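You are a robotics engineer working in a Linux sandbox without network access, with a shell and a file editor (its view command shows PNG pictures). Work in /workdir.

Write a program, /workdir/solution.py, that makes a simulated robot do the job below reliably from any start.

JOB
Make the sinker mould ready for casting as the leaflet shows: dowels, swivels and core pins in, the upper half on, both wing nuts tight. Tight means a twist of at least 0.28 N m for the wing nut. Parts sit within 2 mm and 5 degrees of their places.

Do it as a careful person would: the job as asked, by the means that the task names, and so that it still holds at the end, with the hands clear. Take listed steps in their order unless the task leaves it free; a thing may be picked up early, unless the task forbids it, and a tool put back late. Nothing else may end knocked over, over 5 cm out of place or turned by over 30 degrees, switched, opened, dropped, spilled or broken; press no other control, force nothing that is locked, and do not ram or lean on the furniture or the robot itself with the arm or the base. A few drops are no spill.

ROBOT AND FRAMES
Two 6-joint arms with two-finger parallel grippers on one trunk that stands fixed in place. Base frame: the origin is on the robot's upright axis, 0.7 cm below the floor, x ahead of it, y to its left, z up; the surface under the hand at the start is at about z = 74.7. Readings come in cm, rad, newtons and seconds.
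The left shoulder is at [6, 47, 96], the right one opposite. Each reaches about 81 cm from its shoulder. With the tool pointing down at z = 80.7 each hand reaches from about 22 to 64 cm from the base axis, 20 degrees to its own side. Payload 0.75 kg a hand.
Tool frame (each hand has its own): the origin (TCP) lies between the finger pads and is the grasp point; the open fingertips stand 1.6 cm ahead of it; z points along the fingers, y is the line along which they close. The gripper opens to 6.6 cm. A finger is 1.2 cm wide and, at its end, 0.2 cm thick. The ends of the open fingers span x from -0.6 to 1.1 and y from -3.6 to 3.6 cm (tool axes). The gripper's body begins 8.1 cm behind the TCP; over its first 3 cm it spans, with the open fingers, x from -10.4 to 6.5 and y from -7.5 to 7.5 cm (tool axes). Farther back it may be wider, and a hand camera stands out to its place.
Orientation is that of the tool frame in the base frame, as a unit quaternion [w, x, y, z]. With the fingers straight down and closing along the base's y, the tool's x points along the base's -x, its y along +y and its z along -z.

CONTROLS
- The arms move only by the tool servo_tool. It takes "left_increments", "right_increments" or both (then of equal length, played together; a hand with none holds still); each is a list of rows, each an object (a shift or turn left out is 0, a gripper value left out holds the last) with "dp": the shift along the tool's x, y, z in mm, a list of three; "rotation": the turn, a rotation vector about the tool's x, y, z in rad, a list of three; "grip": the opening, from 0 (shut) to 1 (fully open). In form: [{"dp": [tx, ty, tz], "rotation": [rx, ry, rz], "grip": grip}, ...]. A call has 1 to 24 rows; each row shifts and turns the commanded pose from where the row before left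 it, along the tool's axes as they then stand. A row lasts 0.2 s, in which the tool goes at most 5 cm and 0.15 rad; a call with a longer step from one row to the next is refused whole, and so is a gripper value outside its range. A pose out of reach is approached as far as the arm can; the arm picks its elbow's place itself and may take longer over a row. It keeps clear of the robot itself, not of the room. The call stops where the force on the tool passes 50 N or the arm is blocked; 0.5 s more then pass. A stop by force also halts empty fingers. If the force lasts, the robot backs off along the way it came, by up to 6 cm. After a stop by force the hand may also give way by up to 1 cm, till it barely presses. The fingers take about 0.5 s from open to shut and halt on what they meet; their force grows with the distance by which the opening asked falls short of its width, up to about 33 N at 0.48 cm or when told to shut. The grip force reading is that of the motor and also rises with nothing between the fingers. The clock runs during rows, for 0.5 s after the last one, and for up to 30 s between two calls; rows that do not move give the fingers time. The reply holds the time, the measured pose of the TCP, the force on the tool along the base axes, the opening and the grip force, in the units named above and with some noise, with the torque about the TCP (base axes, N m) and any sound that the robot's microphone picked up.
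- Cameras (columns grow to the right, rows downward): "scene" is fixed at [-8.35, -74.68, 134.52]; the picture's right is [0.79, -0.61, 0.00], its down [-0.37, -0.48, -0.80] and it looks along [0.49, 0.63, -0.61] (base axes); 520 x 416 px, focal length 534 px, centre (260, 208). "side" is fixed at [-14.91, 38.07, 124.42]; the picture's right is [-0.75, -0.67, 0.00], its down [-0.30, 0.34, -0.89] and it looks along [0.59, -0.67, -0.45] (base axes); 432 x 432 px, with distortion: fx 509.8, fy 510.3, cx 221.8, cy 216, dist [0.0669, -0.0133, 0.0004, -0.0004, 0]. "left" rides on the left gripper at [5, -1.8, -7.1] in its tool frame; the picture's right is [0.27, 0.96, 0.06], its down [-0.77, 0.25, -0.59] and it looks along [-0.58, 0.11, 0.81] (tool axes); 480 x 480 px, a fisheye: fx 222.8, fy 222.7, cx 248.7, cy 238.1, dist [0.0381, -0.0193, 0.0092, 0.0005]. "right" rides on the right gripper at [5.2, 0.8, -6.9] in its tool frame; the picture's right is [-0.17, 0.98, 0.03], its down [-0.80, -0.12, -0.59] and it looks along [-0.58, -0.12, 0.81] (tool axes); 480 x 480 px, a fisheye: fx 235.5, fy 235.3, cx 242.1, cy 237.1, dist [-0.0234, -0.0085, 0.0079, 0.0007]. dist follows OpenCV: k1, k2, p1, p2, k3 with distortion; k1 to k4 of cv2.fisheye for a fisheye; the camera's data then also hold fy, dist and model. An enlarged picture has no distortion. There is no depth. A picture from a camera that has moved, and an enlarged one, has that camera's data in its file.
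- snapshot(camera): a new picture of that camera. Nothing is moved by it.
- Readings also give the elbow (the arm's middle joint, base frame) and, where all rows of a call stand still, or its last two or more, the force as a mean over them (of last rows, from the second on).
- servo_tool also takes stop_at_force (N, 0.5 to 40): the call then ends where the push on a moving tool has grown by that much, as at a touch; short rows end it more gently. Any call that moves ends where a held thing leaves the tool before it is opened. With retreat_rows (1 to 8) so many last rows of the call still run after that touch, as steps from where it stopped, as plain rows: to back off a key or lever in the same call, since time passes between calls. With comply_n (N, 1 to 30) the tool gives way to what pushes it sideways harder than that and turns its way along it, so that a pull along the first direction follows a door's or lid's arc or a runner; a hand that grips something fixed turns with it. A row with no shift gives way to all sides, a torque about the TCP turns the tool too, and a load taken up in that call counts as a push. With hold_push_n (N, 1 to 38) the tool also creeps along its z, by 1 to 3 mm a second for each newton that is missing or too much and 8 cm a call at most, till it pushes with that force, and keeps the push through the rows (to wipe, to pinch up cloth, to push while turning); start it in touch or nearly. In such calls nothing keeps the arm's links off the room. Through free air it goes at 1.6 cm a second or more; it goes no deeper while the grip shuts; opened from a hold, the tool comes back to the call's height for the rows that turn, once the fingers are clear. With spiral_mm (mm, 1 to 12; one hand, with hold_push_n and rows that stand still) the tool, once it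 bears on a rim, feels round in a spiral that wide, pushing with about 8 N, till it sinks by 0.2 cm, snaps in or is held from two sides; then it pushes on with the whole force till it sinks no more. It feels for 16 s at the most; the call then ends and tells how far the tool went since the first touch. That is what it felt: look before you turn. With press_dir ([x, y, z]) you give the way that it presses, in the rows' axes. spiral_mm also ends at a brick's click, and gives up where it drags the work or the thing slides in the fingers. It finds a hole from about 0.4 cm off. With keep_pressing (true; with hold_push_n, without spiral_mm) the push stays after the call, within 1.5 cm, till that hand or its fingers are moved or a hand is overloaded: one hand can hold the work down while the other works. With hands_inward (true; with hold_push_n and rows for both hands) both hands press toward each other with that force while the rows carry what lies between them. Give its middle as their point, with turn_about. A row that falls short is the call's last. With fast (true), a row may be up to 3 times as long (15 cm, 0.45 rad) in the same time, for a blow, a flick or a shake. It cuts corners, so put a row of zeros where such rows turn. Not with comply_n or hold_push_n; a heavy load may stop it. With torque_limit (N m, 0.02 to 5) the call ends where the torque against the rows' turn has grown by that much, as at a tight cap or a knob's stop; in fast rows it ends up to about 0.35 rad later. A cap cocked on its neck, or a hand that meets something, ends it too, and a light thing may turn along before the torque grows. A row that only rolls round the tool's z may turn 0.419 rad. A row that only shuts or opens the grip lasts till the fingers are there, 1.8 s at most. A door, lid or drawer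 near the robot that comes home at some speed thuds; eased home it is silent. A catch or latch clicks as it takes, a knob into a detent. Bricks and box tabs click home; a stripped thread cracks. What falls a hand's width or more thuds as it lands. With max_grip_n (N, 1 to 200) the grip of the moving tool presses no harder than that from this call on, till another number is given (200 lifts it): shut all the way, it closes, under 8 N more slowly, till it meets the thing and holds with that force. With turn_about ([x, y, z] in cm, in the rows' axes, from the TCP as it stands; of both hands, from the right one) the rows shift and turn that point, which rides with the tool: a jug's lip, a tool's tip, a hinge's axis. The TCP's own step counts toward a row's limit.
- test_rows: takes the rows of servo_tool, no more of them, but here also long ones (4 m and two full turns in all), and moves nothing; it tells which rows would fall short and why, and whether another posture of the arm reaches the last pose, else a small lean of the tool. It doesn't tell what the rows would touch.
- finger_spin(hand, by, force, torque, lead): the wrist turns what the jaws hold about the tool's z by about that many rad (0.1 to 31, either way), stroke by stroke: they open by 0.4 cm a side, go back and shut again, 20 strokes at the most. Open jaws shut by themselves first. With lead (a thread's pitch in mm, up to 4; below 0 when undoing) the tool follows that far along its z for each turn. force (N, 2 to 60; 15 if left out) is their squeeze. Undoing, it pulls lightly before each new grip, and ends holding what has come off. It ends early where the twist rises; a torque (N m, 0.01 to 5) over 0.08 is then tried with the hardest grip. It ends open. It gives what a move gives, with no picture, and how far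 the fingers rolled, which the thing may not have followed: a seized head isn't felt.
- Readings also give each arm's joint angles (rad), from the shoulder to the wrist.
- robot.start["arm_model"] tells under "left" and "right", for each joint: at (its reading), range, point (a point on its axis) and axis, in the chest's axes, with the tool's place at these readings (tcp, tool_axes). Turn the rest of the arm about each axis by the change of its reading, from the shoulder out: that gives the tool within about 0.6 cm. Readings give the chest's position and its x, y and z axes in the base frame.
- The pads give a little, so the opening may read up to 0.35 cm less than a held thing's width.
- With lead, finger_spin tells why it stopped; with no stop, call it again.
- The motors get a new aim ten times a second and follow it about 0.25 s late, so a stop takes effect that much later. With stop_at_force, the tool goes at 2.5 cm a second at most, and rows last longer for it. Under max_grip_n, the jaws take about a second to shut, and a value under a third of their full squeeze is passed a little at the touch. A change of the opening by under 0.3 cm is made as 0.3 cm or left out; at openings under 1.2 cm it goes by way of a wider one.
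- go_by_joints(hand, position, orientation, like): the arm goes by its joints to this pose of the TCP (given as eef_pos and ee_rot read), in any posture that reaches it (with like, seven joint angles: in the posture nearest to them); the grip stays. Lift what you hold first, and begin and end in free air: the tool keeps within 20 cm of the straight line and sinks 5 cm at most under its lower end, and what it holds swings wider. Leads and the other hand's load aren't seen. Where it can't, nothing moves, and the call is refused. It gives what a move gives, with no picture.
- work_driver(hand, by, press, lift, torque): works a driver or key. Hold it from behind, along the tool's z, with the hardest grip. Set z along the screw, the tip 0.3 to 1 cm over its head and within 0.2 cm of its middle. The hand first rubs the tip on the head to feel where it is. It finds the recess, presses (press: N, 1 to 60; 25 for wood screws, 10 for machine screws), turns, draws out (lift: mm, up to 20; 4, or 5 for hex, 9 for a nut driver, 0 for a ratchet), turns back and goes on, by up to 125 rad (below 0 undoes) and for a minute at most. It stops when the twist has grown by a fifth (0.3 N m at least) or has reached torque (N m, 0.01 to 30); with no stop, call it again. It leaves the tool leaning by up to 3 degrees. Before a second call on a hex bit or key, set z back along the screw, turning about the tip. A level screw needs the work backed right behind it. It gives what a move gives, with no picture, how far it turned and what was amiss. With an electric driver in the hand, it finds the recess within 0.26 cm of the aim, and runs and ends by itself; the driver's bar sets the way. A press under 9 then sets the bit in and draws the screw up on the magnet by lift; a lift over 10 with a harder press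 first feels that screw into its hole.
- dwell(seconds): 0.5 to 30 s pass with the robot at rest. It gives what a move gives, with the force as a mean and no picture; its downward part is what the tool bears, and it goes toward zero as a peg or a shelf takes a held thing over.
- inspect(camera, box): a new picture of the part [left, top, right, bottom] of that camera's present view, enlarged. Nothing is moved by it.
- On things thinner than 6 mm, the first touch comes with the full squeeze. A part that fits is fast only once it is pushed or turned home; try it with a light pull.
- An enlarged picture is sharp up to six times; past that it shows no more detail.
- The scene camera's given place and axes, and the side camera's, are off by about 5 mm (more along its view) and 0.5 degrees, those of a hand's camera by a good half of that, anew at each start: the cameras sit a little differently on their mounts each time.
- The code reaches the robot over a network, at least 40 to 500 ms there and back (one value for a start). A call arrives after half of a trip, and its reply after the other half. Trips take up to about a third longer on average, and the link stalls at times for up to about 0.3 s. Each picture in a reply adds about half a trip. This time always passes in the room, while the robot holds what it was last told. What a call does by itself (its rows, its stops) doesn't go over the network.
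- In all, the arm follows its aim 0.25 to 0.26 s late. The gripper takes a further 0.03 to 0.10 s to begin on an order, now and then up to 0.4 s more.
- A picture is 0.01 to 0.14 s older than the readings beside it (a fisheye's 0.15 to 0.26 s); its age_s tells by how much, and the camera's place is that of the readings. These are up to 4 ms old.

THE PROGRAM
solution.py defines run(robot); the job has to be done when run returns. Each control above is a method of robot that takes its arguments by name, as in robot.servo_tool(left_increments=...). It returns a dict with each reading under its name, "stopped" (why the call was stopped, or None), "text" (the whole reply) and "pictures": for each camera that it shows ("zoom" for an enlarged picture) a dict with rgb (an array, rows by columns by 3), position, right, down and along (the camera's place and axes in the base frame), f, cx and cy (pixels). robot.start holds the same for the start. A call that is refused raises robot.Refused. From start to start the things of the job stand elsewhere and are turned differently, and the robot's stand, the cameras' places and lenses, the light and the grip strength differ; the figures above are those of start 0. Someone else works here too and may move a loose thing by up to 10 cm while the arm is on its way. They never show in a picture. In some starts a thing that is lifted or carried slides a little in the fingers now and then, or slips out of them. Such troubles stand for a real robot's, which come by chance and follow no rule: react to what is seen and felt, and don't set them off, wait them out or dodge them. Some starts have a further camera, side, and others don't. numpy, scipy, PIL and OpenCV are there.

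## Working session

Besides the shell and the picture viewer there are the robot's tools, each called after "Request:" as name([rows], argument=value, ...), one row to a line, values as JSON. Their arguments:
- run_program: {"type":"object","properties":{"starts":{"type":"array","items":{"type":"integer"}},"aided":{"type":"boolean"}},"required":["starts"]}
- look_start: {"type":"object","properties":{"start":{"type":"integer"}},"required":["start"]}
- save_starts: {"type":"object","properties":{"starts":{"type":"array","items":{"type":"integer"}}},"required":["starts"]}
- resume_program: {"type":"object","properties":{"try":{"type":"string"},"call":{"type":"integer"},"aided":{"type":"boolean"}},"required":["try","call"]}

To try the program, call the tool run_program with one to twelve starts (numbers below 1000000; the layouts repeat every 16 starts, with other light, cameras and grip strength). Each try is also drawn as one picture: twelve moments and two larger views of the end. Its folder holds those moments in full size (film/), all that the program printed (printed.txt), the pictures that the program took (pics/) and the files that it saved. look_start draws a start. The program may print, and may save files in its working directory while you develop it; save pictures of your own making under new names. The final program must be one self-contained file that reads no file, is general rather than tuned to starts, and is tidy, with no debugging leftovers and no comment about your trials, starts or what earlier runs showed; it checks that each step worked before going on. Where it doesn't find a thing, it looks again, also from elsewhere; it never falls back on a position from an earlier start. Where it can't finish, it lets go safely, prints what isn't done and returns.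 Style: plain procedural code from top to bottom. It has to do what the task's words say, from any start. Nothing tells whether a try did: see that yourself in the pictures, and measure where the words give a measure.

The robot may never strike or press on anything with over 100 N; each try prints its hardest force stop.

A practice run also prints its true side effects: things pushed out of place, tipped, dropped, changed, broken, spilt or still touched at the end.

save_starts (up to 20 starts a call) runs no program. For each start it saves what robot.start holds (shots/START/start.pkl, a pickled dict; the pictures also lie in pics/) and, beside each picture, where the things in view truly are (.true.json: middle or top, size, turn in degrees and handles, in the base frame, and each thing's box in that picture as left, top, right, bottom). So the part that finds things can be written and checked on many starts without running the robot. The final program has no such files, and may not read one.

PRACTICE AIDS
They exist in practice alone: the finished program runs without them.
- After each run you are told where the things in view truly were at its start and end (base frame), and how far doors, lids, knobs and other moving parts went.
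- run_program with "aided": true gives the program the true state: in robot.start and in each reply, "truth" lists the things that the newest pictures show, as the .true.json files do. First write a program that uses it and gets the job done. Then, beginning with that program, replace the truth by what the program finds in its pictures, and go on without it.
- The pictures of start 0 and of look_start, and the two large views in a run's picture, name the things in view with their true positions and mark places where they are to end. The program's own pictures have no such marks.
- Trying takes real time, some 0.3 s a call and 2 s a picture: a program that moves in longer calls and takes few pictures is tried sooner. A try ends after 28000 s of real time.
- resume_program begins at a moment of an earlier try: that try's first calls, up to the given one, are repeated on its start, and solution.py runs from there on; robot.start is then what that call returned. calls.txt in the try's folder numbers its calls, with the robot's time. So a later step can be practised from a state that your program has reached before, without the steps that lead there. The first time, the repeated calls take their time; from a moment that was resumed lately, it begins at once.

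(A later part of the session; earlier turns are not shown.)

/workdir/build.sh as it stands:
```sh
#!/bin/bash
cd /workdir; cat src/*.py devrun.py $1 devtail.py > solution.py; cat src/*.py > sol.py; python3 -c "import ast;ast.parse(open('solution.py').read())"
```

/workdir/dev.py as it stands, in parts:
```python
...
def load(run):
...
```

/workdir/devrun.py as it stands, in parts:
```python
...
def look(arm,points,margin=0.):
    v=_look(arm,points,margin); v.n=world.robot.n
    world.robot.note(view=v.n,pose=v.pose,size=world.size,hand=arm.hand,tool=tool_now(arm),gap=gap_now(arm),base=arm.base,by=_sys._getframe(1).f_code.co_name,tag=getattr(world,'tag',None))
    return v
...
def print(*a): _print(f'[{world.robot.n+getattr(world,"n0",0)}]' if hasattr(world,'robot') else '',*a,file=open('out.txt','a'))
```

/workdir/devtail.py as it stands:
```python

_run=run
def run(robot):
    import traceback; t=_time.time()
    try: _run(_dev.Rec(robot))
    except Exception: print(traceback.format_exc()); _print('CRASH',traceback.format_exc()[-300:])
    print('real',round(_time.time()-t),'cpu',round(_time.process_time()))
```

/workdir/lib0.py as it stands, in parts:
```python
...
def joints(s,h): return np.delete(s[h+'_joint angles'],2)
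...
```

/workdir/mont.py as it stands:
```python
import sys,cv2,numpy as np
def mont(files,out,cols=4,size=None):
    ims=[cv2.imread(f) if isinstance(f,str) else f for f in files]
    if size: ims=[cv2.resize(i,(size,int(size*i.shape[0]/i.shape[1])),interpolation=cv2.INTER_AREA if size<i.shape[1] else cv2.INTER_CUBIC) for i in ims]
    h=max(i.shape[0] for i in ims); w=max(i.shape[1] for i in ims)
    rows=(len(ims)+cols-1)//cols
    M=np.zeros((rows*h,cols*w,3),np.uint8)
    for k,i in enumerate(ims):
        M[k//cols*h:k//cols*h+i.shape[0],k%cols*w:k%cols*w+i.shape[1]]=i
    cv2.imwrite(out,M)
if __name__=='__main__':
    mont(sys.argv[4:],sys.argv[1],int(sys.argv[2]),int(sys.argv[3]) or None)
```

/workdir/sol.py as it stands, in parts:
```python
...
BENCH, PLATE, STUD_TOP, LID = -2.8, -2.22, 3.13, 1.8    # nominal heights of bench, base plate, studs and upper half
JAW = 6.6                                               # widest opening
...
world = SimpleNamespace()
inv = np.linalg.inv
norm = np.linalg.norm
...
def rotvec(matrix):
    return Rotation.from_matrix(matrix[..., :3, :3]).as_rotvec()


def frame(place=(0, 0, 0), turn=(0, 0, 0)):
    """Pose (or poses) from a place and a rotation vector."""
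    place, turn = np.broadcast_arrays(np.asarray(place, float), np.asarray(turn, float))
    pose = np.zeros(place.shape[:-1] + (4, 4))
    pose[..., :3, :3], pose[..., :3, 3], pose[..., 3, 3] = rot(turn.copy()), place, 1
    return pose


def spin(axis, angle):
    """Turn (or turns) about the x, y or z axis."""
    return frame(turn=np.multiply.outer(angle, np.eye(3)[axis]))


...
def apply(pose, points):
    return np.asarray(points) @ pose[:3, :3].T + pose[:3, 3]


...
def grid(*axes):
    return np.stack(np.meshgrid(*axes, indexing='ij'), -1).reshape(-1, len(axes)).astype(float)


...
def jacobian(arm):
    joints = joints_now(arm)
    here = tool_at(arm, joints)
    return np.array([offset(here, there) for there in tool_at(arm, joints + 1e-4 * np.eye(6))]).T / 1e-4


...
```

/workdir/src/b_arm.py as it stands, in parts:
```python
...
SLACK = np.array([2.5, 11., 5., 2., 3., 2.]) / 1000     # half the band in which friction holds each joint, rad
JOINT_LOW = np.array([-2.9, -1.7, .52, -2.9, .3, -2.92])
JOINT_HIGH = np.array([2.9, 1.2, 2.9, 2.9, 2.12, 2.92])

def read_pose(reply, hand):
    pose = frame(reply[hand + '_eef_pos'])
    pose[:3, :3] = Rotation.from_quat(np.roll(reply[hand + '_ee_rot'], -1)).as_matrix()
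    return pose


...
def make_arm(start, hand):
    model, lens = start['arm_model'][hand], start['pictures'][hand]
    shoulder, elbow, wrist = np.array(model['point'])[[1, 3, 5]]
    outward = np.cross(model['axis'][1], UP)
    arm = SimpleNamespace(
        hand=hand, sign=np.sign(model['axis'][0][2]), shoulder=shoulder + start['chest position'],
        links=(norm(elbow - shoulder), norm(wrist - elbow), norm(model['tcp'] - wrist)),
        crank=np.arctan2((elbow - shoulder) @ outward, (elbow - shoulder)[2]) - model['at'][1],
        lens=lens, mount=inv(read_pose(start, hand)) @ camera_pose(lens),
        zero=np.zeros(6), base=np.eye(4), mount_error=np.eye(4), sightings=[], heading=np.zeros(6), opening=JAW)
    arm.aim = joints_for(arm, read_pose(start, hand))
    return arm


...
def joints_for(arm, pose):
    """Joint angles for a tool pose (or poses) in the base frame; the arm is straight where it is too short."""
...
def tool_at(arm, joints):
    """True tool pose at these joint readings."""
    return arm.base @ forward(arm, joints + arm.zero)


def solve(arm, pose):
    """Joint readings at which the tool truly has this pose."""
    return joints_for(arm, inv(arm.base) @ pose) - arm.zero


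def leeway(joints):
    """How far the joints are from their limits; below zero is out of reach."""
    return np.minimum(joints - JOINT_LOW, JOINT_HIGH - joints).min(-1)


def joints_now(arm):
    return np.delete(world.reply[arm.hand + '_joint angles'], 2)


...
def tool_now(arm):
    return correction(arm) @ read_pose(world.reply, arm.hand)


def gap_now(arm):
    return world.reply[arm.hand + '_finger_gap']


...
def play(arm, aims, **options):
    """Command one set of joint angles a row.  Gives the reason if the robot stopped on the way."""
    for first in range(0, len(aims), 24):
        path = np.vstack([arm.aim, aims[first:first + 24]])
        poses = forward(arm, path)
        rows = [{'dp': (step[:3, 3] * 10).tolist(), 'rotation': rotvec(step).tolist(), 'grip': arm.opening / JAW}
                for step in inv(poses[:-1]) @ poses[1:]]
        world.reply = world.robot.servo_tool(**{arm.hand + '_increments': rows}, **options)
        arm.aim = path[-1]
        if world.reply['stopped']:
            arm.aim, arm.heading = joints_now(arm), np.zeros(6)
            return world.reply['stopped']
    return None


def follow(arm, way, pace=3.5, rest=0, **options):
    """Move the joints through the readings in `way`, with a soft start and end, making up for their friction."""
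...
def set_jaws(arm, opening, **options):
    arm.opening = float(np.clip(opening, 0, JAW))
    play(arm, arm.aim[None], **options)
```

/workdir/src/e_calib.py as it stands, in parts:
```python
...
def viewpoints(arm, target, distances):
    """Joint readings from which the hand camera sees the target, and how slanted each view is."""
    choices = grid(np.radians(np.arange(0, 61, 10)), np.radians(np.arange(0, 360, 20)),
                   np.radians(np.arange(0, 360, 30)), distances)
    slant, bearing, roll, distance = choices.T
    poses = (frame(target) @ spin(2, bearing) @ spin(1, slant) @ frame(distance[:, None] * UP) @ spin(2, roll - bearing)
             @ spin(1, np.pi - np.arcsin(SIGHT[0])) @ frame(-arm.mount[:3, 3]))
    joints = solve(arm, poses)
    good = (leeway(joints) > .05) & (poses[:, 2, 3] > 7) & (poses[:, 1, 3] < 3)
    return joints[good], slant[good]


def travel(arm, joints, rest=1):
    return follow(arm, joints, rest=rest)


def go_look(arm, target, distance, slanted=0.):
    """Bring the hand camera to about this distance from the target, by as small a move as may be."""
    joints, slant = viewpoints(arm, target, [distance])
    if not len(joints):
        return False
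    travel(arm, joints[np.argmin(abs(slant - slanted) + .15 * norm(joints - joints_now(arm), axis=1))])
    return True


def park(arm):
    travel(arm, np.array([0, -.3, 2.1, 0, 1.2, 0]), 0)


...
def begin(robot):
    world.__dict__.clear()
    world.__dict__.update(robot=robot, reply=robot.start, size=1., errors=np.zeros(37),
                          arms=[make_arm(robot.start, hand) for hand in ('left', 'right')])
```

```bash
cd /workdir && cat > t8.py <<'E'
import dev, numpy as np, sol, sys, glob
np.set_printoptions(precision=3,suppress=True,linewidth=200)
for run in sorted(glob.glob('runs/007*')):
    L=dev.load(run); print(run, len(L))
    arm=sol.make_arm(L[0][3],'right'); P=sol.read_pose(L[0][3],'right')
    for n,name,kw,r,dt in L:
        if name=='servo_tool' and 'right_increments' in kw and 'refused' not in r:
            rows=kw['right_increments']
            for x in rows: P=P@sol.frame(np.array(x['dp'])/10,x['rotation'])
            print(n,len(rows),r['time_s'],'cmd',sol.joints_for(arm,P),'got',np.delete(r['right_joint angles'],2),P[:3,3],r['right_eef_pos'],r['right_wrist_force'])
    print(L[-4][3].get('text'))
E
python3 t8.py
```

```text
runs/007_start0 32
2 13 6.9 cmd [0.455 0.544 0.806 0.124 1.805 1.531] got [0.456 0.543 0.803 0.115 1.813 1.529] [ 49.495 -23.053 105.321] [49.43, -23.21, 105.44] [-3.5, -1.2, -1.9]
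4 7 9.7 cmd [0.612 0.476 1.161 0.127 1.469 1.695] got [0.609 0.501 1.152 0.119 1.478 1.691] [ 45.226 -16.373  98.196] [45.47, -16.63, 97.15] [4.0, 3.4, 0.2]
6 5 11.5 cmd [ 0.747  0.653  0.841 -0.044  1.697  1.836] got [ 0.747  0.646  0.85  -0.047  1.695  1.834] [ 44.661 -12.388  98.584] [44.6, -12.55, 98.66] [-3.0, -2.8, -0.4]
8 9 14.2 cmd [ 0.829  0.312  1.083 -0.096  1.624  2.426] got [ 0.829  0.335  1.073 -0.103  1.632  2.424] [ 39.069 -13.767 108.262] [39.31, -13.63, 107.49] [3.5, 4.3, 1.7]
10 24 19.8 cmd [ 0.854 -0.003  2.044 -1.631  0.882  1.317] got [ 0.853  0.014  2.042 -1.63   0.888  1.321] [ 46.733 -23.67  107.481] [46.86, -23.63, 106.9] [2.2, 1.5, 0.1]
11 23 24.9 cmd [ 0.873 -0.231  2.741 -2.743  0.344  0.516] got [ 0.855 -0.225  2.737 -2.766  0.346  0.522] [ 29.053 -23.605  90.837] [29.47, -23.81, 90.82] [1.8, 2.1, -1.6]
13 24 30.1 cmd [ 0.696 -0.151  2.767 -0.276  0.466  0.327] got [ 0.719 -0.159  2.752 -0.569  0.452  0.368] [ 21.329 -37.384  80.842] [24.04, -37.42, 81.78] [1.0, 0.3, -0.7]
14 24 30.9 cmd [ 0.521 -0.091  2.792  2.242  0.585  0.135] got [ 0.719 -0.159  2.752 -0.569  0.452  0.368] [ 27.103 -24.945  87.125] [24.03, -37.42, 81.78] [0.4, 1.2, -0.5]
15 6 31.7 cmd [ 0.496 -0.082  2.796  2.597  0.601  0.107] got [ 0.714 -0.157  2.752 -0.55   0.452  0.354] [ 30.957 -26.843  88.122] [23.92, -37.5, 81.72] [1.0, 0.1, 0.1]
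17 24 32.6 cmd [ 0.648 -0.524  2.545  2.869  0.608 -2.25 ] got [ 0.714 -0.157  2.752 -0.552  0.452  0.358] [ 33.426 -22.427 114.649] [23.91, -37.52, 81.69] [0.1, -0.3, 0.3]
18 1 33.4 cmd [ 0.648 -0.524  2.545  2.869  0.608 -2.25 ] got [ 0.714 -0.157  2.752 -0.552  0.452  0.358] [ 33.426 -22.427 114.649] [23.91, -37.52, 81.69] [-0.9, 0.9, 1.4]
20 24 34.4 cmd [ 1.13  -0.092  1.545  2.77   1.4    1.899] got [ 0.714 -0.157  2.752 -0.552  0.452  0.358] [ 14.116 -13.042 148.572] [23.91, -37.52, 81.69] [-0.2, 0.6, 0.4]
21 12 35.1 cmd [1.344 0.09  1.102 2.728 1.751 0.955] got [ 0.714 -0.154  2.752 -0.569  0.452  0.37 ] [  4.27  -19.407 151.852] [24.01, -37.59, 81.68] [-0.3, -0.3, 1.0]
time_s: 35.1
left_eef_pos: [34.4, 47.19, 99.49]
left_ee_rot: [0.07, -0.002, 0.998, -0.009]
left_wrist_force: [2.1, 0.7, 1.2]
left_moment: [-0.04, 0.07, 0.01]
left_finger_gap: 6.6
left_gripper_force: 0.1
left_joint angles: [-0.021, -0.311, 0.0, 2.122, 0.021, 1.194, -0.023]
left_elbow: [2.49, 46.92, 126.4]
right_eef_pos: [24.01, -37.59, 81.68]
right_ee_rot: [0.106, -0.407, 0.903, -0.092]
right_wrist_force: [-0.3, -0.3, 1.0]
right_moment: [0.0, 0.03, 0.01]
right_finger_gap: 6.6
right_gripper_force: 0.1
right_joint angles: [0.714, -0.154, 0.0, 2.752, -0.569, 0.452, 0.37]
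right_elbow: [7.0, -46.1, 126.6]
right hand out of reach, approached as far as the arm can: row 1 (row 1: the arm would meet the robot's body; short by 1.3 cm and 0.105 rad)
right joints allow a turn about the tool's z of: [1.571, 0.0]
chest position: [0.01, -0.01, 96.01]
chest axes: [[1.0, 0.0, 0.0], [0.0, 1.0, 0.0], [0.0, 0.0, 1.0]]
runs/007_start3 70
1 12 3.1 cmd [-0.002 -0.31   2.105 -0.001  1.195 -0.001] got [-0.016 -0.302  2.103  0.021  1.201 -0.019] [ 34.769 -47.103 100.009] [34.77, -47.08, 99.78] [2.3, 0.4, 0.6]
34 17 87.7 cmd [0.685 0.775 0.722 0.135 1.339 1.275] got [0.684 0.768 0.735 0.138 1.34  1.271] [51.7   -6.307 96.602] [51.5, -6.41, 96.6] [-3.7, -3.4, -0.6]
36 10 91.4 cmd [0.714 0.465 0.993 0.097 1.243 1.914] got [0.709 0.489 0.984 0.108 1.253 1.904] [ 47.947  -8.261 105.54 ] [48.14, -8.17, 104.45] [3.5, 2.6, 1.4]
38 10 94.9 cmd [0.538 0.627 0.773 0.343 1.406 2.307] got [0.536 0.618 0.785 0.347 1.405 2.3  ] [ 52.707 -11.422 104.208] [52.61, -11.6, 104.28] [-4.9, -2.2, -1.6]
40 24 101.3 cmd [ 0.781  0.383  1.67  -1.248  1.05   1.246] got [ 0.78   0.4    1.663 -1.232  1.052  1.244] [ 52.748 -23.771  98.225] [52.78, -23.73, 97.38] [2.1, 2.8, -0.7]
41 24 107.0 cmd [ 0.991  0.189  2.449 -2.643  0.743  0.317] got [ 0.993  0.197  2.44  -2.627  0.744  0.312] [ 35.191 -14.203  90.941] [35.36, -14.08, 90.8] [1.4, 1.6, -2.0]
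42 5 108.8 cmd [ 1.012  0.17   2.526 -2.78   0.712  0.225] got [ 1.009  0.176  2.52  -2.773  0.71   0.223] [ 31.863 -14.352  89.159] [32.12, -14.34, 89.02] [0.7, 1.4, -1.5]
44 24 114.8 cmd [ 0.84   0.304  2.385 -0.068  0.66  -0.331] got [ 0.867  0.279  2.407 -0.438  0.668 -0.253] [ 22.41  -29.931  76.344] [25.58, -32.03, 77.26] [-1.4, -1.9, 0.3]
45 24 115.8 cmd [ 0.668  0.42   2.25   2.73   0.605 -0.905] got [ 0.867  0.279  2.407 -0.438  0.668 -0.253] [ 40.881 -13.711  84.335] [25.57, -32.03, 77.26] [-0.9, -2.0, 0.4]
46 3 116.8 cmd [ 0.665  0.422  2.248  2.777  0.604 -0.915] got [ 0.867  0.279  2.407 -0.438  0.668 -0.253] [ 41.463 -14.059  84.386] [25.57, -32.03, 77.26] [-0.1, -1.3, -0.5]
48 24 118.6 cmd [0.819 0.349 1.465 2.781 0.717 2.973] got [ 0.867  0.279  2.407 -0.438  0.668 -0.253] [ 45.306   1.83  123.253] [25.58, -32.03, 77.26] [-0.8, -0.6, 0.8]
49 4 120.2 cmd [0.828 0.346 1.418 2.781 0.723 2.828] got [ 0.866  0.335  2.367 -0.45   0.6   -0.387] [ 44.663   2.012 125.766] [26.63, -30.31, 75.98] [-1.1, -1.5, 0.8]
time_s: 120.2
left_eef_pos: [35.02, 46.77, 100.06]
left_ee_rot: [0.078, 0.004, 0.997, -0.012]
left_wrist_force: [1.6, -0.8, -0.6]
left_mean force: [1.59, -0.1, -0.57]
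left_moment: [0.02, -0.11, 0.01]
left_finger_gap: 6.61
left_gripper_force: 0.0
left_joint angles: [-0.01, -0.305, 0.0, 2.1, 0.028, 1.192, -0.026]
left_elbow: [2.71, 46.99, 126.39]
right_eef_pos: [26.63, -30.31, 75.98]
right_ee_rot: [0.05, 0.727, -0.674, 0.126]
right_wrist_force: [-1.1, -1.5, 0.8]
right_mean force: [-0.71, -0.82, 0.8]
right_moment: [-0.06, 0.01, -0.04]
right_finger_gap: 6.61
right_gripper_force: 0.0
right_joint angles: [0.866, 0.335, 0.0, 2.367, -0.45, 0.6, -0.387]
right_elbow: [16.01, -35.2, 122.4]
right joints allow a turn about the tool's z of: [3.316, -0.524]
chest position: [-0.02, -0.02, 96.02]
chest axes: [[1.0, 0.0, 0.0], [0.0, 1.0, 0.0], [0.0, 0.0, 1.0]]
```

```bash
cd /workdir && ls runs/007_start3 runs/007_start3/film; python3 mont.py tmp/m.png 3 520 $(ls runs/007_start3/film/* | tail -3)
```

```text
runs/007_start3:
calls.txt
film
film.png
log.pkl
out.txt
pics
printed.txt
solution.py

runs/007_start3/film:
00_0s.png
01_15s.png
02_24s.png
03_37s.png
04_54s.png
05_61s.png
06_71s.png
07_78s.png
08_91s.png
09_107s.png
10_115s.png
11_121s.png
```

View /workdir/tmp/m.png

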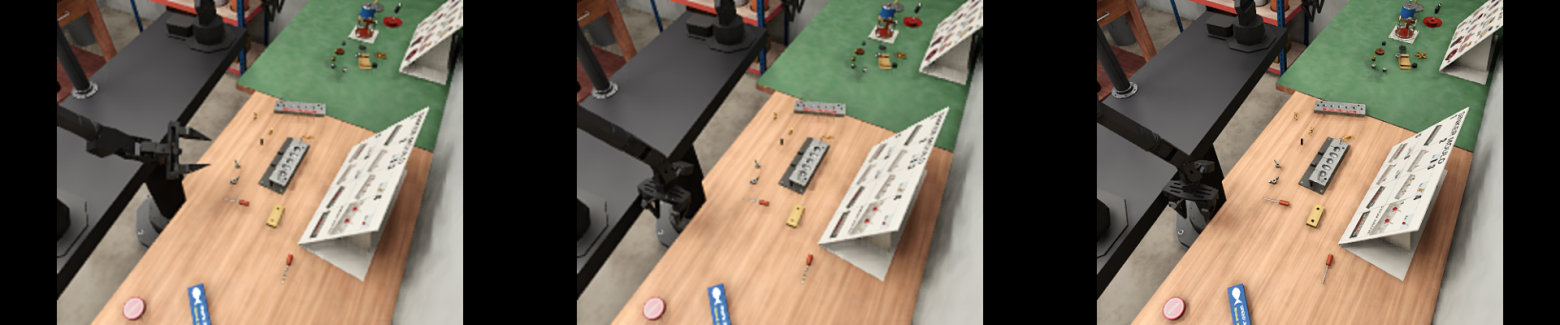

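```bash
cd /workdir && cat > t8.py <<'E'
import dev, numpy as np, sol, sys, glob
from sol import *
np.set_printoptions(precision=3,suppress=True,linewidth=200)
for run in sorted(glob.glob('runs/005*'))[:4]:
  L=dev.load(run)
  for hand in ('left','right'):
    arm=sol.make_arm(L[0][3],hand); P=sol.read_pose(L[0][3],hand); D=[];T=[]
    for n,name,kw,r,dt in L:
        if name=='servo_tool' and hand+'_increments' in kw and 'refused' not in r:
            if 'out of reach' in r['text'] or r['stopped']: break
            for x in kw[hand+'_increments']: P=P@sol.frame(np.array(x.get('dp',[0,0,0]))/10,x.get('rotation',[0,0,0]))
            world.reply=r; J=jacobian(arm); J[:3]/=100
            q=joints_for(arm,read_pose(r,hand))
            D.append(joints_for(arm,P)-q); T.append(J.T@np.r_[r.get(hand+'_mean force',r[hand+'_wrist_force']),r[hand+'_moment']])
    D=np.array(D);T=np.array(T)
    if len(D)>20:
        print(run,hand,len(D),'K',np.array([np.polyfit(D[:,j],-T[:,j],1)[0] for j in range(6)]).round(1),'r',np.array([np.corrcoef(D[:,j],-T[:,j])[0,1] for j in range(6)]).round(2),'tau sd',T.std(0).round(2))
E
python3 t8.py; cat shots/3/pics/000_scene.true.json | head -c 2500
```

```text
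runs/005_start0 left 99 K [ 8.   0.7 27.3 -1.  -6.7  0.2] r [ 0.09  0.02  0.39 -0.07 -0.08  0.05] tau sd [0.33 0.49 0.89 0.09 0.7  0.02]
runs/005_start0 right 97 K [  2.9   7.   73.    0.7 -13.6   0. ] r [ 0.05  0.24  0.76  0.07 -0.19  0.01] tau sd [0.23 0.31 0.71 0.08 0.43 0.02]
runs/005_start11 left 102 K [-8.2  1.5 63.2  1.7 -7.3  0.4] r [-0.12  0.05  0.76  0.1  -0.07  0.13] tau sd [0.25 0.31 0.71 0.1  0.45 0.02]
runs/005_start11 right 99 K [-5.7 -5.1 53.4 -1.6 20.8  0.6] r [-0.07 -0.14  0.48 -0.09  0.17  0.19] tau sd [0.29 0.42 0.92 0.1  0.73 0.02]
runs/005_start13 left 99 K [  7.2   7.9  67.9  -2.3 -20.7   0.8] r [ 0.09  0.22  0.61 -0.12 -0.22  0.19] tau sd [0.29 0.37 0.74 0.1  0.47 0.02]
runs/005_start13 right 101 K [17.1  6.6 25.   2.4 30.2  0.5] r [0.25 0.23 0.25 0.15 0.3  0.11] tau sd [0.24 0.34 0.87 0.08 0.59 0.02]
runs/005_start2 left 101 K [ 8.   2.7 38.1  1.3  7.1 -0.3] r [ 0.08  0.09  0.41  0.07  0.08 -0.06] tau sd [0.29 0.38 0.77 0.1  0.57 0.02]
runs/005_start2 right 45 K [-4.7 12.4 34.5  6.9 15.5  0.3] r [-0.05  0.34  0.47  0.39  0.15  0.07] tau sd [0.27 0.4  0.66 0.1  0.52 0.02]
{"time_s": 0.0, "things": [{"name": "upper mould half", "centre": [52.2, 28.9, 74.5], "size": [19.2, 5.5, 1.8], "yaw": 14.0, "tilt": 0, "foot_top_z": [73.6, 75.3], "box": [278, 128, 343, 151]}, {"name": "black dowel pin", "centre": [54.2, -8.2, 75.6], "size": [0.8, 0.8, 2.9], "yaw": -140.0, "tilt": 0, "foot_top_z": [74.2, 77.1]}, {"name": "black dowel pin", "centre": [44.9, 7.4, 75.1], "size": [0.8, 0.8, 2.9], "yaw": -118.0, "tilt": 0, "foot_top_z": [73.6, 76.5]}, {"name": "brass swivel", "centre": [46.0, 14.1, 74.0], "size": [1.3, 4.3, 0.9], "yaw": 4.0, "tilt": 0, "foot_top_z": [73.6, 74.4]}, {"name": "brass swivel", "centre": [37.8, 19.4, 74.0], "size": [1.3, 4.3, 0.9], "yaw":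 -158.0, "tilt": 0, "foot_top_z": [73.6, 74.4]}, {"name": "brass swivel", "centre": [59.4, 16.4, 74.0], "size": [1.3, 4.3, 0.9], "yaw": 116.0, "tilt": 0, "foot_top_z": [73.6, 74.4], "box": [315, 174, 330, 178]}, {"name": "red core pin", "centre": [46.0, -17.4, 74.3], "size": [1.4, 8.1, 1.4], "yaw": 97.0, "tilt": 0, "foot_top_z": [73.6, 74.9], "box": [213, 253, 246, 264]}, {"name": "red core pin", "centre": [67.1, -31.4, 74.3], "size": [1.4, 8.1, 1.4], "yaw": -178.0, "tilt": 0, "foot_top_z": [73.6, 74.9], "box": [288, 325, 303, 363]}, {"name": "wing nut", "centre": [40.9, -4.4, 74.6], "size": [3.7, 1.7, 2.0], "yaw": 148.0, "tilt": 0, "foot_top_z": [73.6, 75.5], "box": [227, 204, 236, 215]}, {"name": "wing nut", "centre": [42.4, -10.8, 74.6], "size": [3.7, 1.7, 2.0], "yaw": 57.0, "tilt": 0, "foot_top_z": [73.6, 75.5], "box": [220, 226, 233, 236]}, {"name": "dowel block", "centre": [58.9, -17.6, 74.3], "size": [7.1, 3.1, 1.4], "yaw": -92.0, "tilt": 0, "foot_top_z": [73.6, 75.0], "box": [268, 261, 291, 292]}]}
```

View /workdir/start0/pics/000_scene.png

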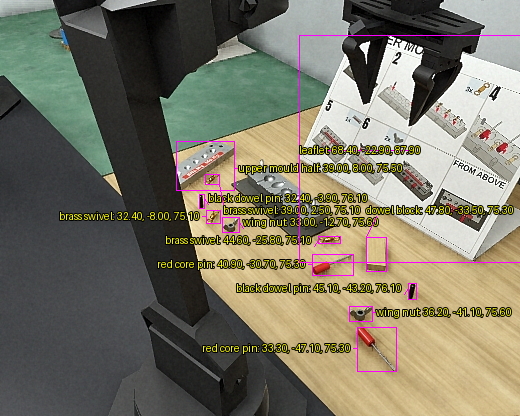

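```bash
cd /workdir && cat > t8.py <<'E'
import json,glob,pickle,numpy as np
R=pickle.load(open('rough.pkl','rb'))
print(type(R), R[0] if not isinstance(R,dict) else list(R.items())[0])
for i in range(16):
    seen={}
    for f in glob.glob(f'shots/{i}/pics/*.true.json')+glob.glob(f'shots/{i+16}/pics/*.true.json'):
        for t in json.load(open(f))['things']: seen[t['name']]=t
    print(i,[(t['name'],t['centre'][:2],t['size'],t['yaw']) for t in seen.values() if t['name']=='leaflet'])
    if i in (0,3,11): print('    ',[(t['name'],t['centre'][:2],t['size']) for t in seen.values() if t['name'].split()[-1] not in ('pin','nut','swivel','half','leaflet')])
E
python3 t8.py
```

```text
<class 'dict'> (0, (array([ 42.55090879, -15.60834897,  77.1       ]), 0.9387755102040815, 74.7))
0 [('leaflet', [68.4, -22.9], [42.0, 19.3, 26.5], -88.0)]
     [('dowel block', [47.8, -33.5], [6.8, 3.0, 1.3]), ('red hook tin', [36.9, -66.7], [5.4, 5.4, 1.7])]
1 [('leaflet', [67.2, 0.5], [42.0, 19.3, 26.5], -92.0)]
2 [('leaflet', [77.2, 3.5], [42.0, 19.3, 26.5], -81.0)]
3 []
     [('dowel block', [58.9, -17.6], [7.1, 3.1, 1.4])]
4 []
5 []
6 [('leaflet', [81.1, -12.9], [42.0, 19.3, 26.5], -104.0)]
7 [('leaflet', [74.7, -26.7], [42.0, 19.3, 26.5], -106.0)]
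8 []
9 [('leaflet', [65.8, 17.1], [42.0, 19.3, 26.5], -79.0)]
10 [('leaflet', [71.4, -9.5], [42.0, 19.3, 26.5], -90.0)]
11 [('leaflet', [64.1, 8.1], [42.0, 19.3, 26.5], -77.0)]
     [('dowel block', [47.2, -3.3], [7.5, 3.4, 1.5]), ('red hook tin', [35.8, -35.2], [4.9, 4.9, 1.6]), ('blue jig pack', [46.9, -44.7], [10.7, 3.9, 1.8])]
12 []
13 [('leaflet', [67.9, 7.0], [42.0, 19.3, 26.5], -88.0)]
14 []
15 [('leaflet', [70.2, 5.0], [42.0, 19.3, 26.5], -94.0)]
```

```bash
cd /workdir && git init -q 2>/dev/null; mv src/e_calib.py src/f_calib.py && cat > src/e_room.py <<'E'
# ---------------------------------------------------------------- keeping clear of things

def box(pose, low, high):
    return inv(pose @ frame(np.add(low, high) / 2)), np.subtract(high, low) / 2


def distances(points, boxes):
    """How far each point is outside the nearest box."""
    nearest = np.full(points.shape[:-1], 99.)
    for inward, half in boxes:
        beyond = abs(apply(inward, points)) - half
        nearest = np.minimum(nearest, norm(np.maximum(beyond, 0), axis=-1) + np.minimum(beyond.max(-1), 0))
    return nearest


def swept(poses, points):
    return np.einsum('nij,pj->npi', poses[:, :3, :3], points) + poses[:, None, :3, 3]


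BODY = np.r_[grid([-10.4, -5, 0, 6.5], [-7.5, 0, 7.5], [-8.1, -11.1]), grid([3.5, 7.5], [-4, 4], [-5.5]),
             grid([-4, 4], [-4, 4], [-16, -23])]


def fingers(opening):
    return np.r_[grid([-.6, .6], [-opening / 2 - .2, opening / 2 + .2], [1.6]),
                 grid([-1.5, 1.5], [-opening / 2 - 2, opening / 2 + 2], [-4])]


def walls(arm):
    return [box(arm.base, [-50, -80, 0], [14, 80, 90])] + world.leaflet


def headroom(arm, joints):
    """How far the hand and its load stay from all that is on the bench, for each set of joint angles."""
    points = swept(tool_at(arm, joints), np.r_[BODY, fingers(JAW), arm.load])
    return np.minimum(points[..., 2] - STUD_TOP - .5, distances(points, walls(arm))).min(1)


def travel(arm, goal, rest=0):
    """Go to these joint angles on an arc that is just high enough."""
    parts = np.linspace(0, 1, 17)[:, None]
    straight = joints_now(arm) + parts * (goal - joints_now(arm))
    ends = np.minimum(headroom(arm, straight[[0, -1]]), 3) - .3
    needed = np.minimum(ends[0] + 12 * parts, ends[1] + 12 * (1 - parts)).clip(max=3).ravel()
    bows = grid([0], [0, -.1, -.2, -.35, -.55, -.8], [0, -.25, .25, -.5, .5], [0], [0, -.4, .4], [0])
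    best = -np.inf, straight
    for bow in sorted(bows, key=norm):
        way = straight + np.sin(np.pi * parts) * bow
        room = (headroom(arm, way) - needed).min()
        if leeway(way).min() >= min(0, leeway(straight).min()) and room > best[0]:
            best = room, way
        if best[0] >= 0:
            break
    return follow(arm, best[1][1:], rest=rest)


E
python3 - <<'E'
import re
p='/workdir/src/f_calib.py'; s=open(p).read()
s=s.replace('''def travel(arm, joints, rest=1):
    return follow(arm, joints, rest=rest)


''','')
s=s.replace("""    good = (leeway(joints) > .05) & (poses[:, 2, 3] > 7) & (poses[:, 1, 3] < 3)
    return joints[good], slant[good]""","""    good = (leeway(joints) > .05) & ((poses[:, 1, 3] < 3) | bool(world.leaflet))
    good[good] = headroom(arm, joints[good]) > 2.5
    return joints[good], slant[good]""")
s=s.replace("norm(joints - joints_now(arm), axis=1))])\n    return True","norm(joints - joints_now(arm), axis=1))], 1)\n    return True")
s=s.replace("1.2, 0]), 0)","1.2, 0]))")
s=s.replace("errors=np.zeros(37),","errors=np.zeros(37), leaflet=[],")
open(p,'w').write(s)
p='/workdir/src/b_arm.py'; s=open(p).read()
s=s.replace("[-2.9, -1.7, .52, -2.9, .3, -2.92]","[-2.9, -1.7, .52, -1.5, .35, -2.92]").replace("[2.9, 1.2, 2.9, 2.9, 2.12, 2.92]","[2.9, 1.2, 2.6, 1.5, 2.12, 2.92]")
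s=s.replace("heading=np.zeros(6), opening=JAW)","heading=np.zeros(6), opening=JAW,\n        load=np.zeros((0, 3)))")
s=s.replace("""        if world.reply['stopped']:
            arm.aim, arm.heading = joints_now(arm), np.zeros(6)
            return world.reply['stopped']""","""        if world.reply['stopped'] or 'out of reach' in world.reply['text']:
            print('STOP', world.reply['stopped'], [l for l in world.reply['text'].split('\\n') if 'reach' in l])  #DEV
            arm.aim, arm.heading = joints_now(arm), np.zeros(6)
            return world.reply['stopped'] or 'out of reach'""")
open(p,'w').write(s)
p='/workdir/x1.py'; s=open(p).read()
s+='''    # gripper shape seen by the other hand
    A,B=sorted(world.arms,key=lambda a:norm(apply(a.base,a.shoulder)))[::-1]
    C=apply(A.base,[40,0,95]); sg=1 if B.hand=='left' else -1
    V=frame(C+B.base[:3,:3]@[-4,sg*24,3])@frame(turn=rotvec(B.base))@spin(2,-sg*1.4)@spin(1,np.pi/2+.1)@spin(2,np.pi)
    js,sl=viewpoints(B,C+[0,0,4],[28]); j=js[np.argmax(sl+.02*sg*apply(inv(B.base),tool_at(B,js)[:,:3,3])[:,1]-.05*abs(js[:,5]))]
    travel(B,j,1)
    for k in range(8):
        G=frame(C)@spin(2,k*np.pi/4)@spin(1,np.pi); q=solve(A,G)
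        if leeway(q)<0: continue
        travel(A,q,1)
        for op in (1.5,6.6):
            set_jaws(A,op); play(A,A.aim[None]); world.tag=('grip',tool_now(A),gap_now(A),A.hand)
            look(B,apply(tool_now(A),grid([-2,2],[-4,4] if op>2 else [-2.5,2.5],[-4,2])),2)
            if op>2: look(B,apply(tool_now(A),grid([-11,8],[-8,8],[-15,2])),2)
'''
open(p,'w').write(s)
E
./build.sh x1.py
```

```text
(no output)
```

Request:
run_program(starts=[0,3], aided=true)

```text
start 0: the program ran to its end; ended at 409 s after 266 calls; force stops 0; side effects: none; picture: runs/008_start0/film.png
truly, at the start (base frame, cm): upper mould half middle [39.0, 8.0, 75.5], turned 17.0 degrees; black dowel pin middle [32.4, -3.9, 76.1], turned -64.0 degrees; black dowel pin middle [45.1, -43.2, 76.1], turned -10.0 degrees; brass swivel middle [32.4, -8.0, 75.1], turned 121.0 degrees; brass swivel middle [39.0, 2.5, 75.1], turned -68.0 degrees; brass swivel middle [44.6, -25.8, 75.1], turned 66.0 degrees; red core pin middle [40.9, -30.7, 75.3], turned -97.0 degrees; red core pin middle [33.3, -47.1, 75.3], turned 170.0 degrees; wing nut middle [33.0, -12.7, 75.6], turned 6.0 degrees; wing nut middle [36.2, -41.1, 75.6], turned 156.0 degrees; dowel block middle [47.8, -33.5, 75.3], turned -137.0 degrees; red hook tin middle [36.9, -66.7, 75.5], turned -58.0 degrees; leaflet middle [68.4, -22.9, 87.9], turned -88.0 degrees
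truly, at the end (base frame, cm): upper mould half middle [39.0, 8.0, 75.5], turned 17.0 degrees; black dowel pin middle [32.4, -3.9, 76.1], turned -64.0 degrees; black dowel pin middle [45.1, -43.2, 76.1], turned -10.0 degrees; brass swivel middle [32.4, -8.0, 75.1], turned 121.0 degrees; brass swivel middle [39.0, 2.5, 75.1], turned -68.0 degrees; brass swivel middle [44.6, -25.8, 75.1], turned 66.0 degrees; red core pin middle [40.9, -30.7, 75.3], turned -97.0 degrees; red core pin middle [33.3, -47.1, 75.3], turned 170.0 degrees; wing nut middle [33.0, -12.7, 75.6], turned 6.0 degrees; wing nut middle [36.2, -41.1, 75.6], turned 156.0 degrees; silver thumb nut middle [42.3, 46.3, 75.6], turned -74.0 degrees; silver thumb nut middle [48.7, 45.4, 75.6], turned -74.0 degrees; washer rest middle [51.9, 60.5, 75.3], turned -93.0 degrees; leaflet middle [68.4, -22.9, 87.9], turned -88.0 degrees; dowel block middle [47.8, -33.5, 75.3], turned -137.0 degrees; boat reel frame middle [49.8, 77.9, 79.3], turned -93.0 degrees

start 3: the program ran to its end; ended at 478 s after 242 calls; force stops 0; side effects: none; picture: runs/008_start3/film.png
truly, at the start (base frame, cm): upper mould half middle [52.2, 28.9, 74.5], turned 14.0 degrees; black dowel pin middle [54.2, -8.2, 75.6], turned -140.0 degrees; black dowel pin middle [44.9, 7.4, 75.1], turned -118.0 degrees; brass swivel middle [46.0, 14.1, 74.0], turned 4.0 degrees; brass swivel middle [37.8, 19.4, 74.0], turned -158.0 degrees; brass swivel middle [59.4, 16.4, 74.0], turned 116.0 degrees; red core pin middle [46.0, -17.4, 74.3], turned 97.0 degrees; red core pin middle [67.1, -31.4, 74.3], turned -178.0 degrees; wing nut middle [40.9, -4.4, 74.6], turned 148.0 degrees; wing nut middle [42.4,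 -10.8, 74.6], turned 57.0 degrees; dowel block middle [58.9, -17.6, 74.3], turned -92.0 degrees
truly, at the end (base frame, cm): upper mould half middle [52.2, 28.9, 74.5], turned 14.0 degrees; black dowel pin middle [54.2, -8.2, 75.6], turned -140.0 degrees; black dowel pin middle [44.9, 7.4, 75.1], turned -118.0 degrees; brass swivel middle [46.0, 14.1, 74.0], turned 4.0 degrees; brass swivel middle [37.8, 19.4, 74.0], turned -158.0 degrees; brass swivel middle [59.4, 16.4, 74.0], turned 116.0 degrees; red core pin middle [46.0, -17.4, 74.3], turned 97.0 degrees; red core pin middle [67.1, -31.4, 74.3], turned -178.0 degrees; wing nut middle [40.9, -4.4, 74.6], turned 148.0 degrees; wing nut middle [42.4, -10.8, 74.6], turned 57.0 degrees; red hook tin middle [35.1, -54.5, 74.4], turned -110.0 degrees; blue jig pack middle [50.0, -48.6, 74.4], turned -51.0 degrees; white postal box inner wall middle [45.2, -64.5, 73.7], turned to -0.0 degrees (shut 90.0, open 0.0); white postal box right front ear middle [33.0, -69.9, 73.7], turned to -0.0 degrees (shut 90.0, open 0.0); white postal box wall top middle [44.9, -67.6, 73.7], turned to -0.0 degrees (shut 90.0, open 0.0); white postal box front wall middle [44.5, -70.8, 73.7], turned to -0.0 degrees (shut 90.0, open 0.0)
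truly, parts that move: white postal box inner wall turns from 90 (shut) to 0 (open) degrees: -0 at the start, -0 to -0 on the way, -0 at the end; white postal box right front ear turns from 90 (shut) to 0 (open) degrees: -0 at the start, -0 to -0 on the way, -0 at the end; white postal box wall top turns from 90 (shut) to 0 (open) degrees: -0 at the start, -0 to -0 on the way, -0 at the end; white postal box front wall turns from 90 (shut) to 0 (open) degrees: -0 at the start, -0 to -0 on the way, -0 at the end
```

```bash
cd /workdir && cat runs/008_start0/out.txt; grep -v sight runs/008_start3/out.txt; cat > t8.py <<'E'
import dev,cv2,sys
from mont import mont
L=dev.load('runs/008_start0'); pic={e[0]:e[3]['pictures']['zoom'] for e in L if e[1]=='inspect'}
g=[pic[e[0]]['file'] for e in L if e[1]=='note' and e[2]['tag'] and e[2]['tag'][0]=='grip']
print(len(g)); mont(g[:18],'tmp/m.png',6,320)
g=[pic[e[0]]['file'] for e in L if e[1]=='note' and e[2]['tag'] and e[2]['tag'][0]!='grip']
print(len(g)); mont(g,'tmp/m2.png',4,400)
E
python3 t8.py
```

```text
[3] found [ 45.08  -12.273  74.847] 0.6364076489999999
[5] sight right [ 0.234  0.386  0.483 -0.009 -0.014  0.003] 1.0
[7] sight right [ 0.427  0.107 -0.102 -0.005  0.001 -0.001] 1.0055
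[9] sight right [-0.241  0.155  0.041 -0.006  0.005 -0.   ] 0.9407
[13] sight right [ 0.088  0.203  0.012  0.006  0.001 -0.001] 0.9381
[16] sight right [ 0.057  0.081 -0.036 -0.001  0.006  0.002] 0.9412
[18] sight right [ 0.107 -0.004  0.059  0.    -0.001 -0.001] 0.9429
[20] sight right [-0.018  0.001 -0.009 -0.001 -0.002 -0.001] 0.9392
[24] sight right [-0.008 -0.023  0.02   0.002  0.    -0.   ] 0.939
[26] sight right [-0.007 -0.003 -0.035 -0.002  0.001  0.001] 0.939
[30] sight right [ 0.021 -0.004 -0.001  0.    -0.     0.   ] 0.9392
[33] sight right [-0.033  0.007 -0.011  0.001  0.    -0.001] 0.9394
[36] sight left [-0.212  1.822  2.246  0.026  0.029  0.01 ] 0.9393
[38] sight left [-0.24   0.06  -0.093 -0.006 -0.002 -0.002] 0.9393
[40] sight left [ 0.079 -0.03   0.033  0.003 -0.003 -0.001] 0.9393
[44] sight left [-0.053  0.05  -0.107  0.001 -0.001  0.   ] 0.9394
[46] sight left [ 0.063  0.008 -0.118 -0.003 -0.002  0.001] 0.9396
[48] sight left [-0.174 -0.058 -0.133 -0.001 -0.001 -0.001] 0.9397
[52] sight left [ 0.058  0.091 -0.064 -0.002 -0.001 -0.001] 0.9398
[54] sight left [ 0.038  0.05   0.031  0.002 -0.001 -0.001] 0.9394
[56] sight left [ 0.02  -0.021 -0.021  0.     0.004  0.002] 0.9392
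[58] sight left [ 0.004  0.01  -0.007  0.003  0.003  0.001] 0.9393
[60] sight left [-0.01   0.013 -0.054  0.002  0.    -0.   ] 0.9393
[61] size 0.9391028232415954 4.145706148 143.1
[61] [ 45.295 -13.142  77.143] [  0.301  -0.022 -93.685] [-0.101  0.045 -0.193  2.281  0.146 -1.484] [0.337 0.054 0.062]
[61] [ 45.968 -12.292  77.343] [  0.105   0.135 -92.915] [ 0.096 -0.206  0.129  0.39  -0.619  0.537] [0.149 0.394 0.175]
[77] (0.9 4.4) (0.8 -2.9) (0.6 0.7) (1.2 2.3) (1.7 2.7) (0.4 0.5) (0.9 0.5) (0.2 -0.0) [-0.6 -0.3 -0.1]
[88] (0.4 0.5) (1.0 -7.0) (2.0 1.7) (0.3 -0.1) (0.8 -0.6) (0.7 -0.7) (1.5 -0.9) (0.8 -1.4) (1.2 -1.9) (1.5 0.5) (0.9 1.1) [-0.4 -0.3  0.1]
[99] (1.2 3.0) (2.1 -2.9) (0.9 -1.3) (0.5 1.5) (1.8 1.2) (0.3 0.9) (0.5 1.2) (1.3 2.0) (0.6 1.8) (1.3 0.1) (1.1 0.6) [-0.2 -0.2  0.1]
[111] (2.6 -7.3) (0.8 -2.1) (1.6 3.1) (0.2 2.8) (0.1 2.9) (0.3 0.9) (0.4 1.1) (0.5 1.1) (0.6 0.7) (0.5 0.5) (0.3 0.2) [-0.3  0.2  0.1]
[122] (2.6 -1.8) (1.2 -6.6) (0.6 2.1) (2.1 2.7) (0.5 0.9) (0.7 -0.5) (0.5 -0.5) (0.7 -0.0) (1.5 -1.0) (1.5 -1.4) (1.7 1.4) [ 0.1 -0.5 -0.2]
[133] (1.8 -0.5) (1.9 0.0) (1.8 4.4) (1.3 1.0) (2.4 -4.9) (1.3 -0.3) (2.0 2.8) (1.9 -0.9) (2.0 -2.4) (0.7 -0.0) (0.6 1.8) [-0.  -0.  -0.1]
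[145] (1.9 0.1) (1.8 -3.0) (0.8 -1.3) (0.6 -0.6) (1.4 1.4) (1.4 1.2) (0.3 3.4) (1.6 3.6) (1.2 -1.9) (1.5 -2.0) (0.8 1.2) [-0.1 -0.1  0. ]
[156] (1.0 -3.3) (0.6 -2.3) (0.6 -0.3) (2.6 5.7) (0.7 5.8) (0.6 3.1) (1.6 -1.5) (0.2 -3.2) (1.0 -6.9) (2.1 -5.5) (1.5 1.2) [ 0.  -0.2  0. ]
[200] (3.2 2.1) (1.7 -1.2) (1.5 1.6) (1.7 6.0) (0.5 1.0) (1.0 -0.5) (0.4 -2.9) (1.0 -4.3) (0.9 -0.6) (0.7 1.9) (1.4 2.8) [-0.   0.6  0.2]
[211] (1.9 -6.9) (1.4 0.2) (0.5 0.0) (0.8 3.3) (0.6 0.2) (1.5 -1.2) (0.9 -1.1) (0.6 -1.7) (0.7 0.1) (0.7 0.3) (0.8 1.5) [-0.2 -0.1 -0.1]
[221] (1.4 -1.8) (1.3 5.7) (0.6 -3.9) (1.5 0.3) (1.8 1.5) (0.9 4.2) (0.5 0.9) (0.5 -0.9) (0.2 -0.3) [-0.  -0.1  0.1]
[227] (1.8 -7.3) (0.7 0.0) (1.4 -0.5) (0.8 0.5) (2.6 1.9) (0.0 0.7) [ 0.  -0.   0.1]
[236] (2.2 2.1) (2.5 -2.3) (0.3 0.1) (0.9 1.2) (0.9 -0.2) (0.6 -0.4) (1.2 -0.4) (1.3 -0.4) (0.1 -0.1) [ 0.5 -0.2 -0. ]
[243] (1.7 -0.1) (0.6 0.3) (0.4 -2.0) (1.4 1.7) (1.8 -0.0) (0.5 -0.2) (0.1 -0.3) [0.1 0.4 0.1]
[251] (1.2 -1.5) (1.1 0.9) (0.8 0.1) (1.1 0.9) (0.9 1.1) (0.3 1.8) (0.4 -0.1) (0.1 -1.0) [ 0.3 -0.2 -0.1]
[263] (2.5 2.1) (0.7 -0.6) (0.5 0.6) (1.1 3.7) (1.2 0.2) (2.1 -1.8) (2.3 4.0) (1.4 2.1) (1.1 0.1) (0.6 0.0) (1.2 0.2) [ 0.2 -0.   0.2]
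[266] real 188 cpu 6
[3] found [56.349  1.486 76.156] 0.6225727590000001
[59] size 0.9830120696103847 4.007687581 162.8
[59] [56.985  2.343 76.019] [ -0.442  -0.005 -96.148] [ 0.16   0.154  0.485 -1.672 -0.929 -0.726] [ 0.253 -0.052  0.286]
[59] [55.764  2.408 76.236] [  0.091  -0.213 -96.104] [-0.169 -0.041  0.282  1.495  1.622 -4.562] [0.114 0.023 0.185]
[91] (3.3 1.3) (1.3 -4.3) (0.9 -1.1) (0.9 0.4) (1.1 1.1) (0.6 1.7) (1.4 0.5) (1.4 -0.8) (1.6 -1.4) (2.5 4.4) (1.6 -0.1) [-0.1  0.2 -0.2]
[99] (1.5 -2.7) (2.5 -1.6) (1.0 -0.2) (1.1 2.4) (0.4 -0.0) (1.1 -0.3) (0.5 0.3) (0.2 0.2) [0.2 0.1 0. ]
[110] (1.2 -0.6) (1.3 -0.1) (1.1 -0.6) (1.5 3.6) (0.9 -1.9) (0.3 1.7) (0.6 -0.5) (0.8 -0.6) (0.8 -0.6) (0.1 -0.5) [ 0.  -0.3  0.1]
[114] (2.2 0.4) (1.2 -1.6) (0.2 -1.1) [-0.3 -0.   0.2]
[125] (0.1 1.1) (1.8 -1.7) (0.9 0.1) (0.8 2.1) (2.2 0.3) (1.0 -1.0) (1.0 -1.0) (1.7 -1.0) (1.2 0.6) (0.2 1.6) (1.6 1.4) [ 0.4 -0.1  0.1]
[136] (2.0 -2.0) (0.7 -1.4) (1.6 -2.4) (1.1 0.4) (1.0 -1.0) (0.4 -0.1) (0.8 -1.3) (2.0 -0.5) (3.6 7.9) (1.2 2.5) (0.9 -3.4) [-0.1  0.1  0. ]
[142] (2.2 3.3) (1.0 -1.4) (1.0 1.2) (1.3 -2.6) (0.9 -1.8) (0.2 1.0) [ 0.2 -0.2 -0. ]
[146] (1.0 2.4) (1.3 -4.7) (0.2 0.7) [-0.5 -0.2  0.3]
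[175] (0.4 1.3) (2.6 -1.3) (1.7 -0.2) (1.7 2.4) (3.6 2.2) (1.2 -1.6) (0.8 -1.6) (1.3 -0.9) (0.7 1.3) (1.2 -0.4) (3.0 -5.1) [-0.3 -0.5  0.1]
[184] (1.6 5.8) (0.5 -0.1) (0.3 0.4) (3.0 4.1) (1.3 -1.5) (0.8 1.0) (1.9 2.2) (0.9 0.9) (0.0 0.5) [ 0.1 -0.1  0.3]
[195] (0.8 -3.9) (1.1 -2.2) (1.0 0.4) (1.6 2.3) (2.2 -0.1) (1.2 -0.6) (1.1 -1.4) (1.8 0.3) (1.3 1.2) (0.2 1.2) (0.7 1.7) [0.2 0.2 0.1]
[200] (0.3 -1.9) (1.0 -0.2) (0.4 -0.6) (2.3 7.9) (0.1 -1.2) [ 0.2  0.2 -0. ]
[211] (1.8 -3.3) (1.0 -2.9) (0.6 -0.6) (0.9 1.9) (2.1 -7.7) (1.5 5.2) (3.2 8.6) (1.5 0.8) (3.6 -5.6) (1.6 3.4) (1.7 0.7) [0.2 0.1 0.4]
[222] (3.5 -4.1) (1.0 -1.8) (2.9 1.4) (1.7 0.6) (1.0 0.1) (1.0 0.1) (1.1 -0.4) (1.1 0.2) (0.9 0.2) (0.5 -0.2) (2.3 2.6) [0.6 0.2 0.1]
[227] (1.1 -3.3) (0.7 -1.3) (1.8 3.8) (1.6 0.8) (0.1 0.9) [ 0.5  0.4 -0.1]
[239] (0.9 -3.4) (0.8 -0.6) (1.1 0.3) (2.7 2.4) (0.6 3.9) (0.9 -1.7) (0.7 -1.6) (1.3 -1.7) (1.0 1.0) (1.3 0.8) (0.4 0.7) [0.4 0.3 0.3]
[242] real 200 cpu 6
0Traceback (most recent call last):
  File "/workdir/t8.py", line 5, in <module>
    print(len(g)); mont(g[:18],'tmp/m.png',6,320)
                   ~~~~^^^^^^^^^^^^^^^^^^^^^^^^^^
  File "/workdir/mont.py", line 5, in mont
    h=max(i.shape[0] for i in ims); w=max(i.shape[1] for i in ims)
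ValueError: max() iterable argument is empty
```

View /workdir/tmp/m.png

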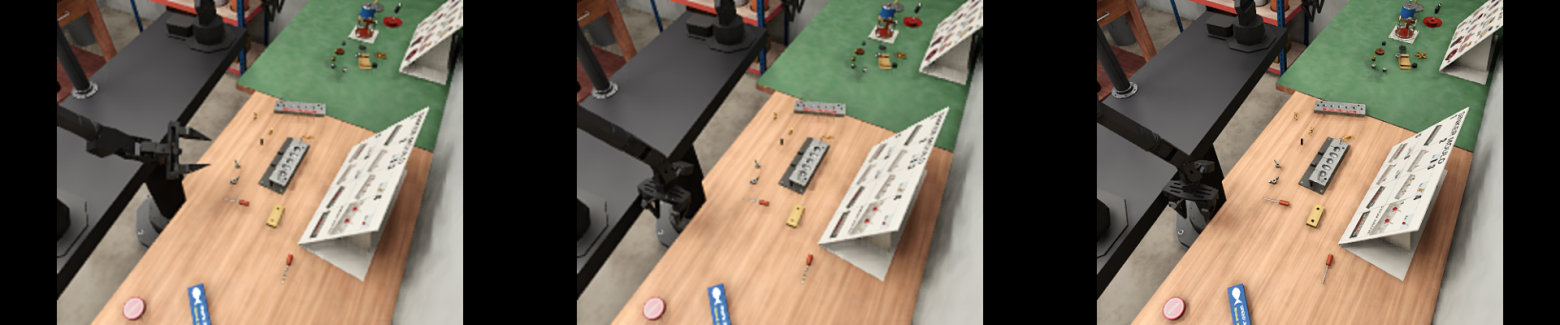

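View /workdir/tmp/m2.png

```text
The path /workdir/tmp/m2.png does not exist. Please provide a valid path.
```

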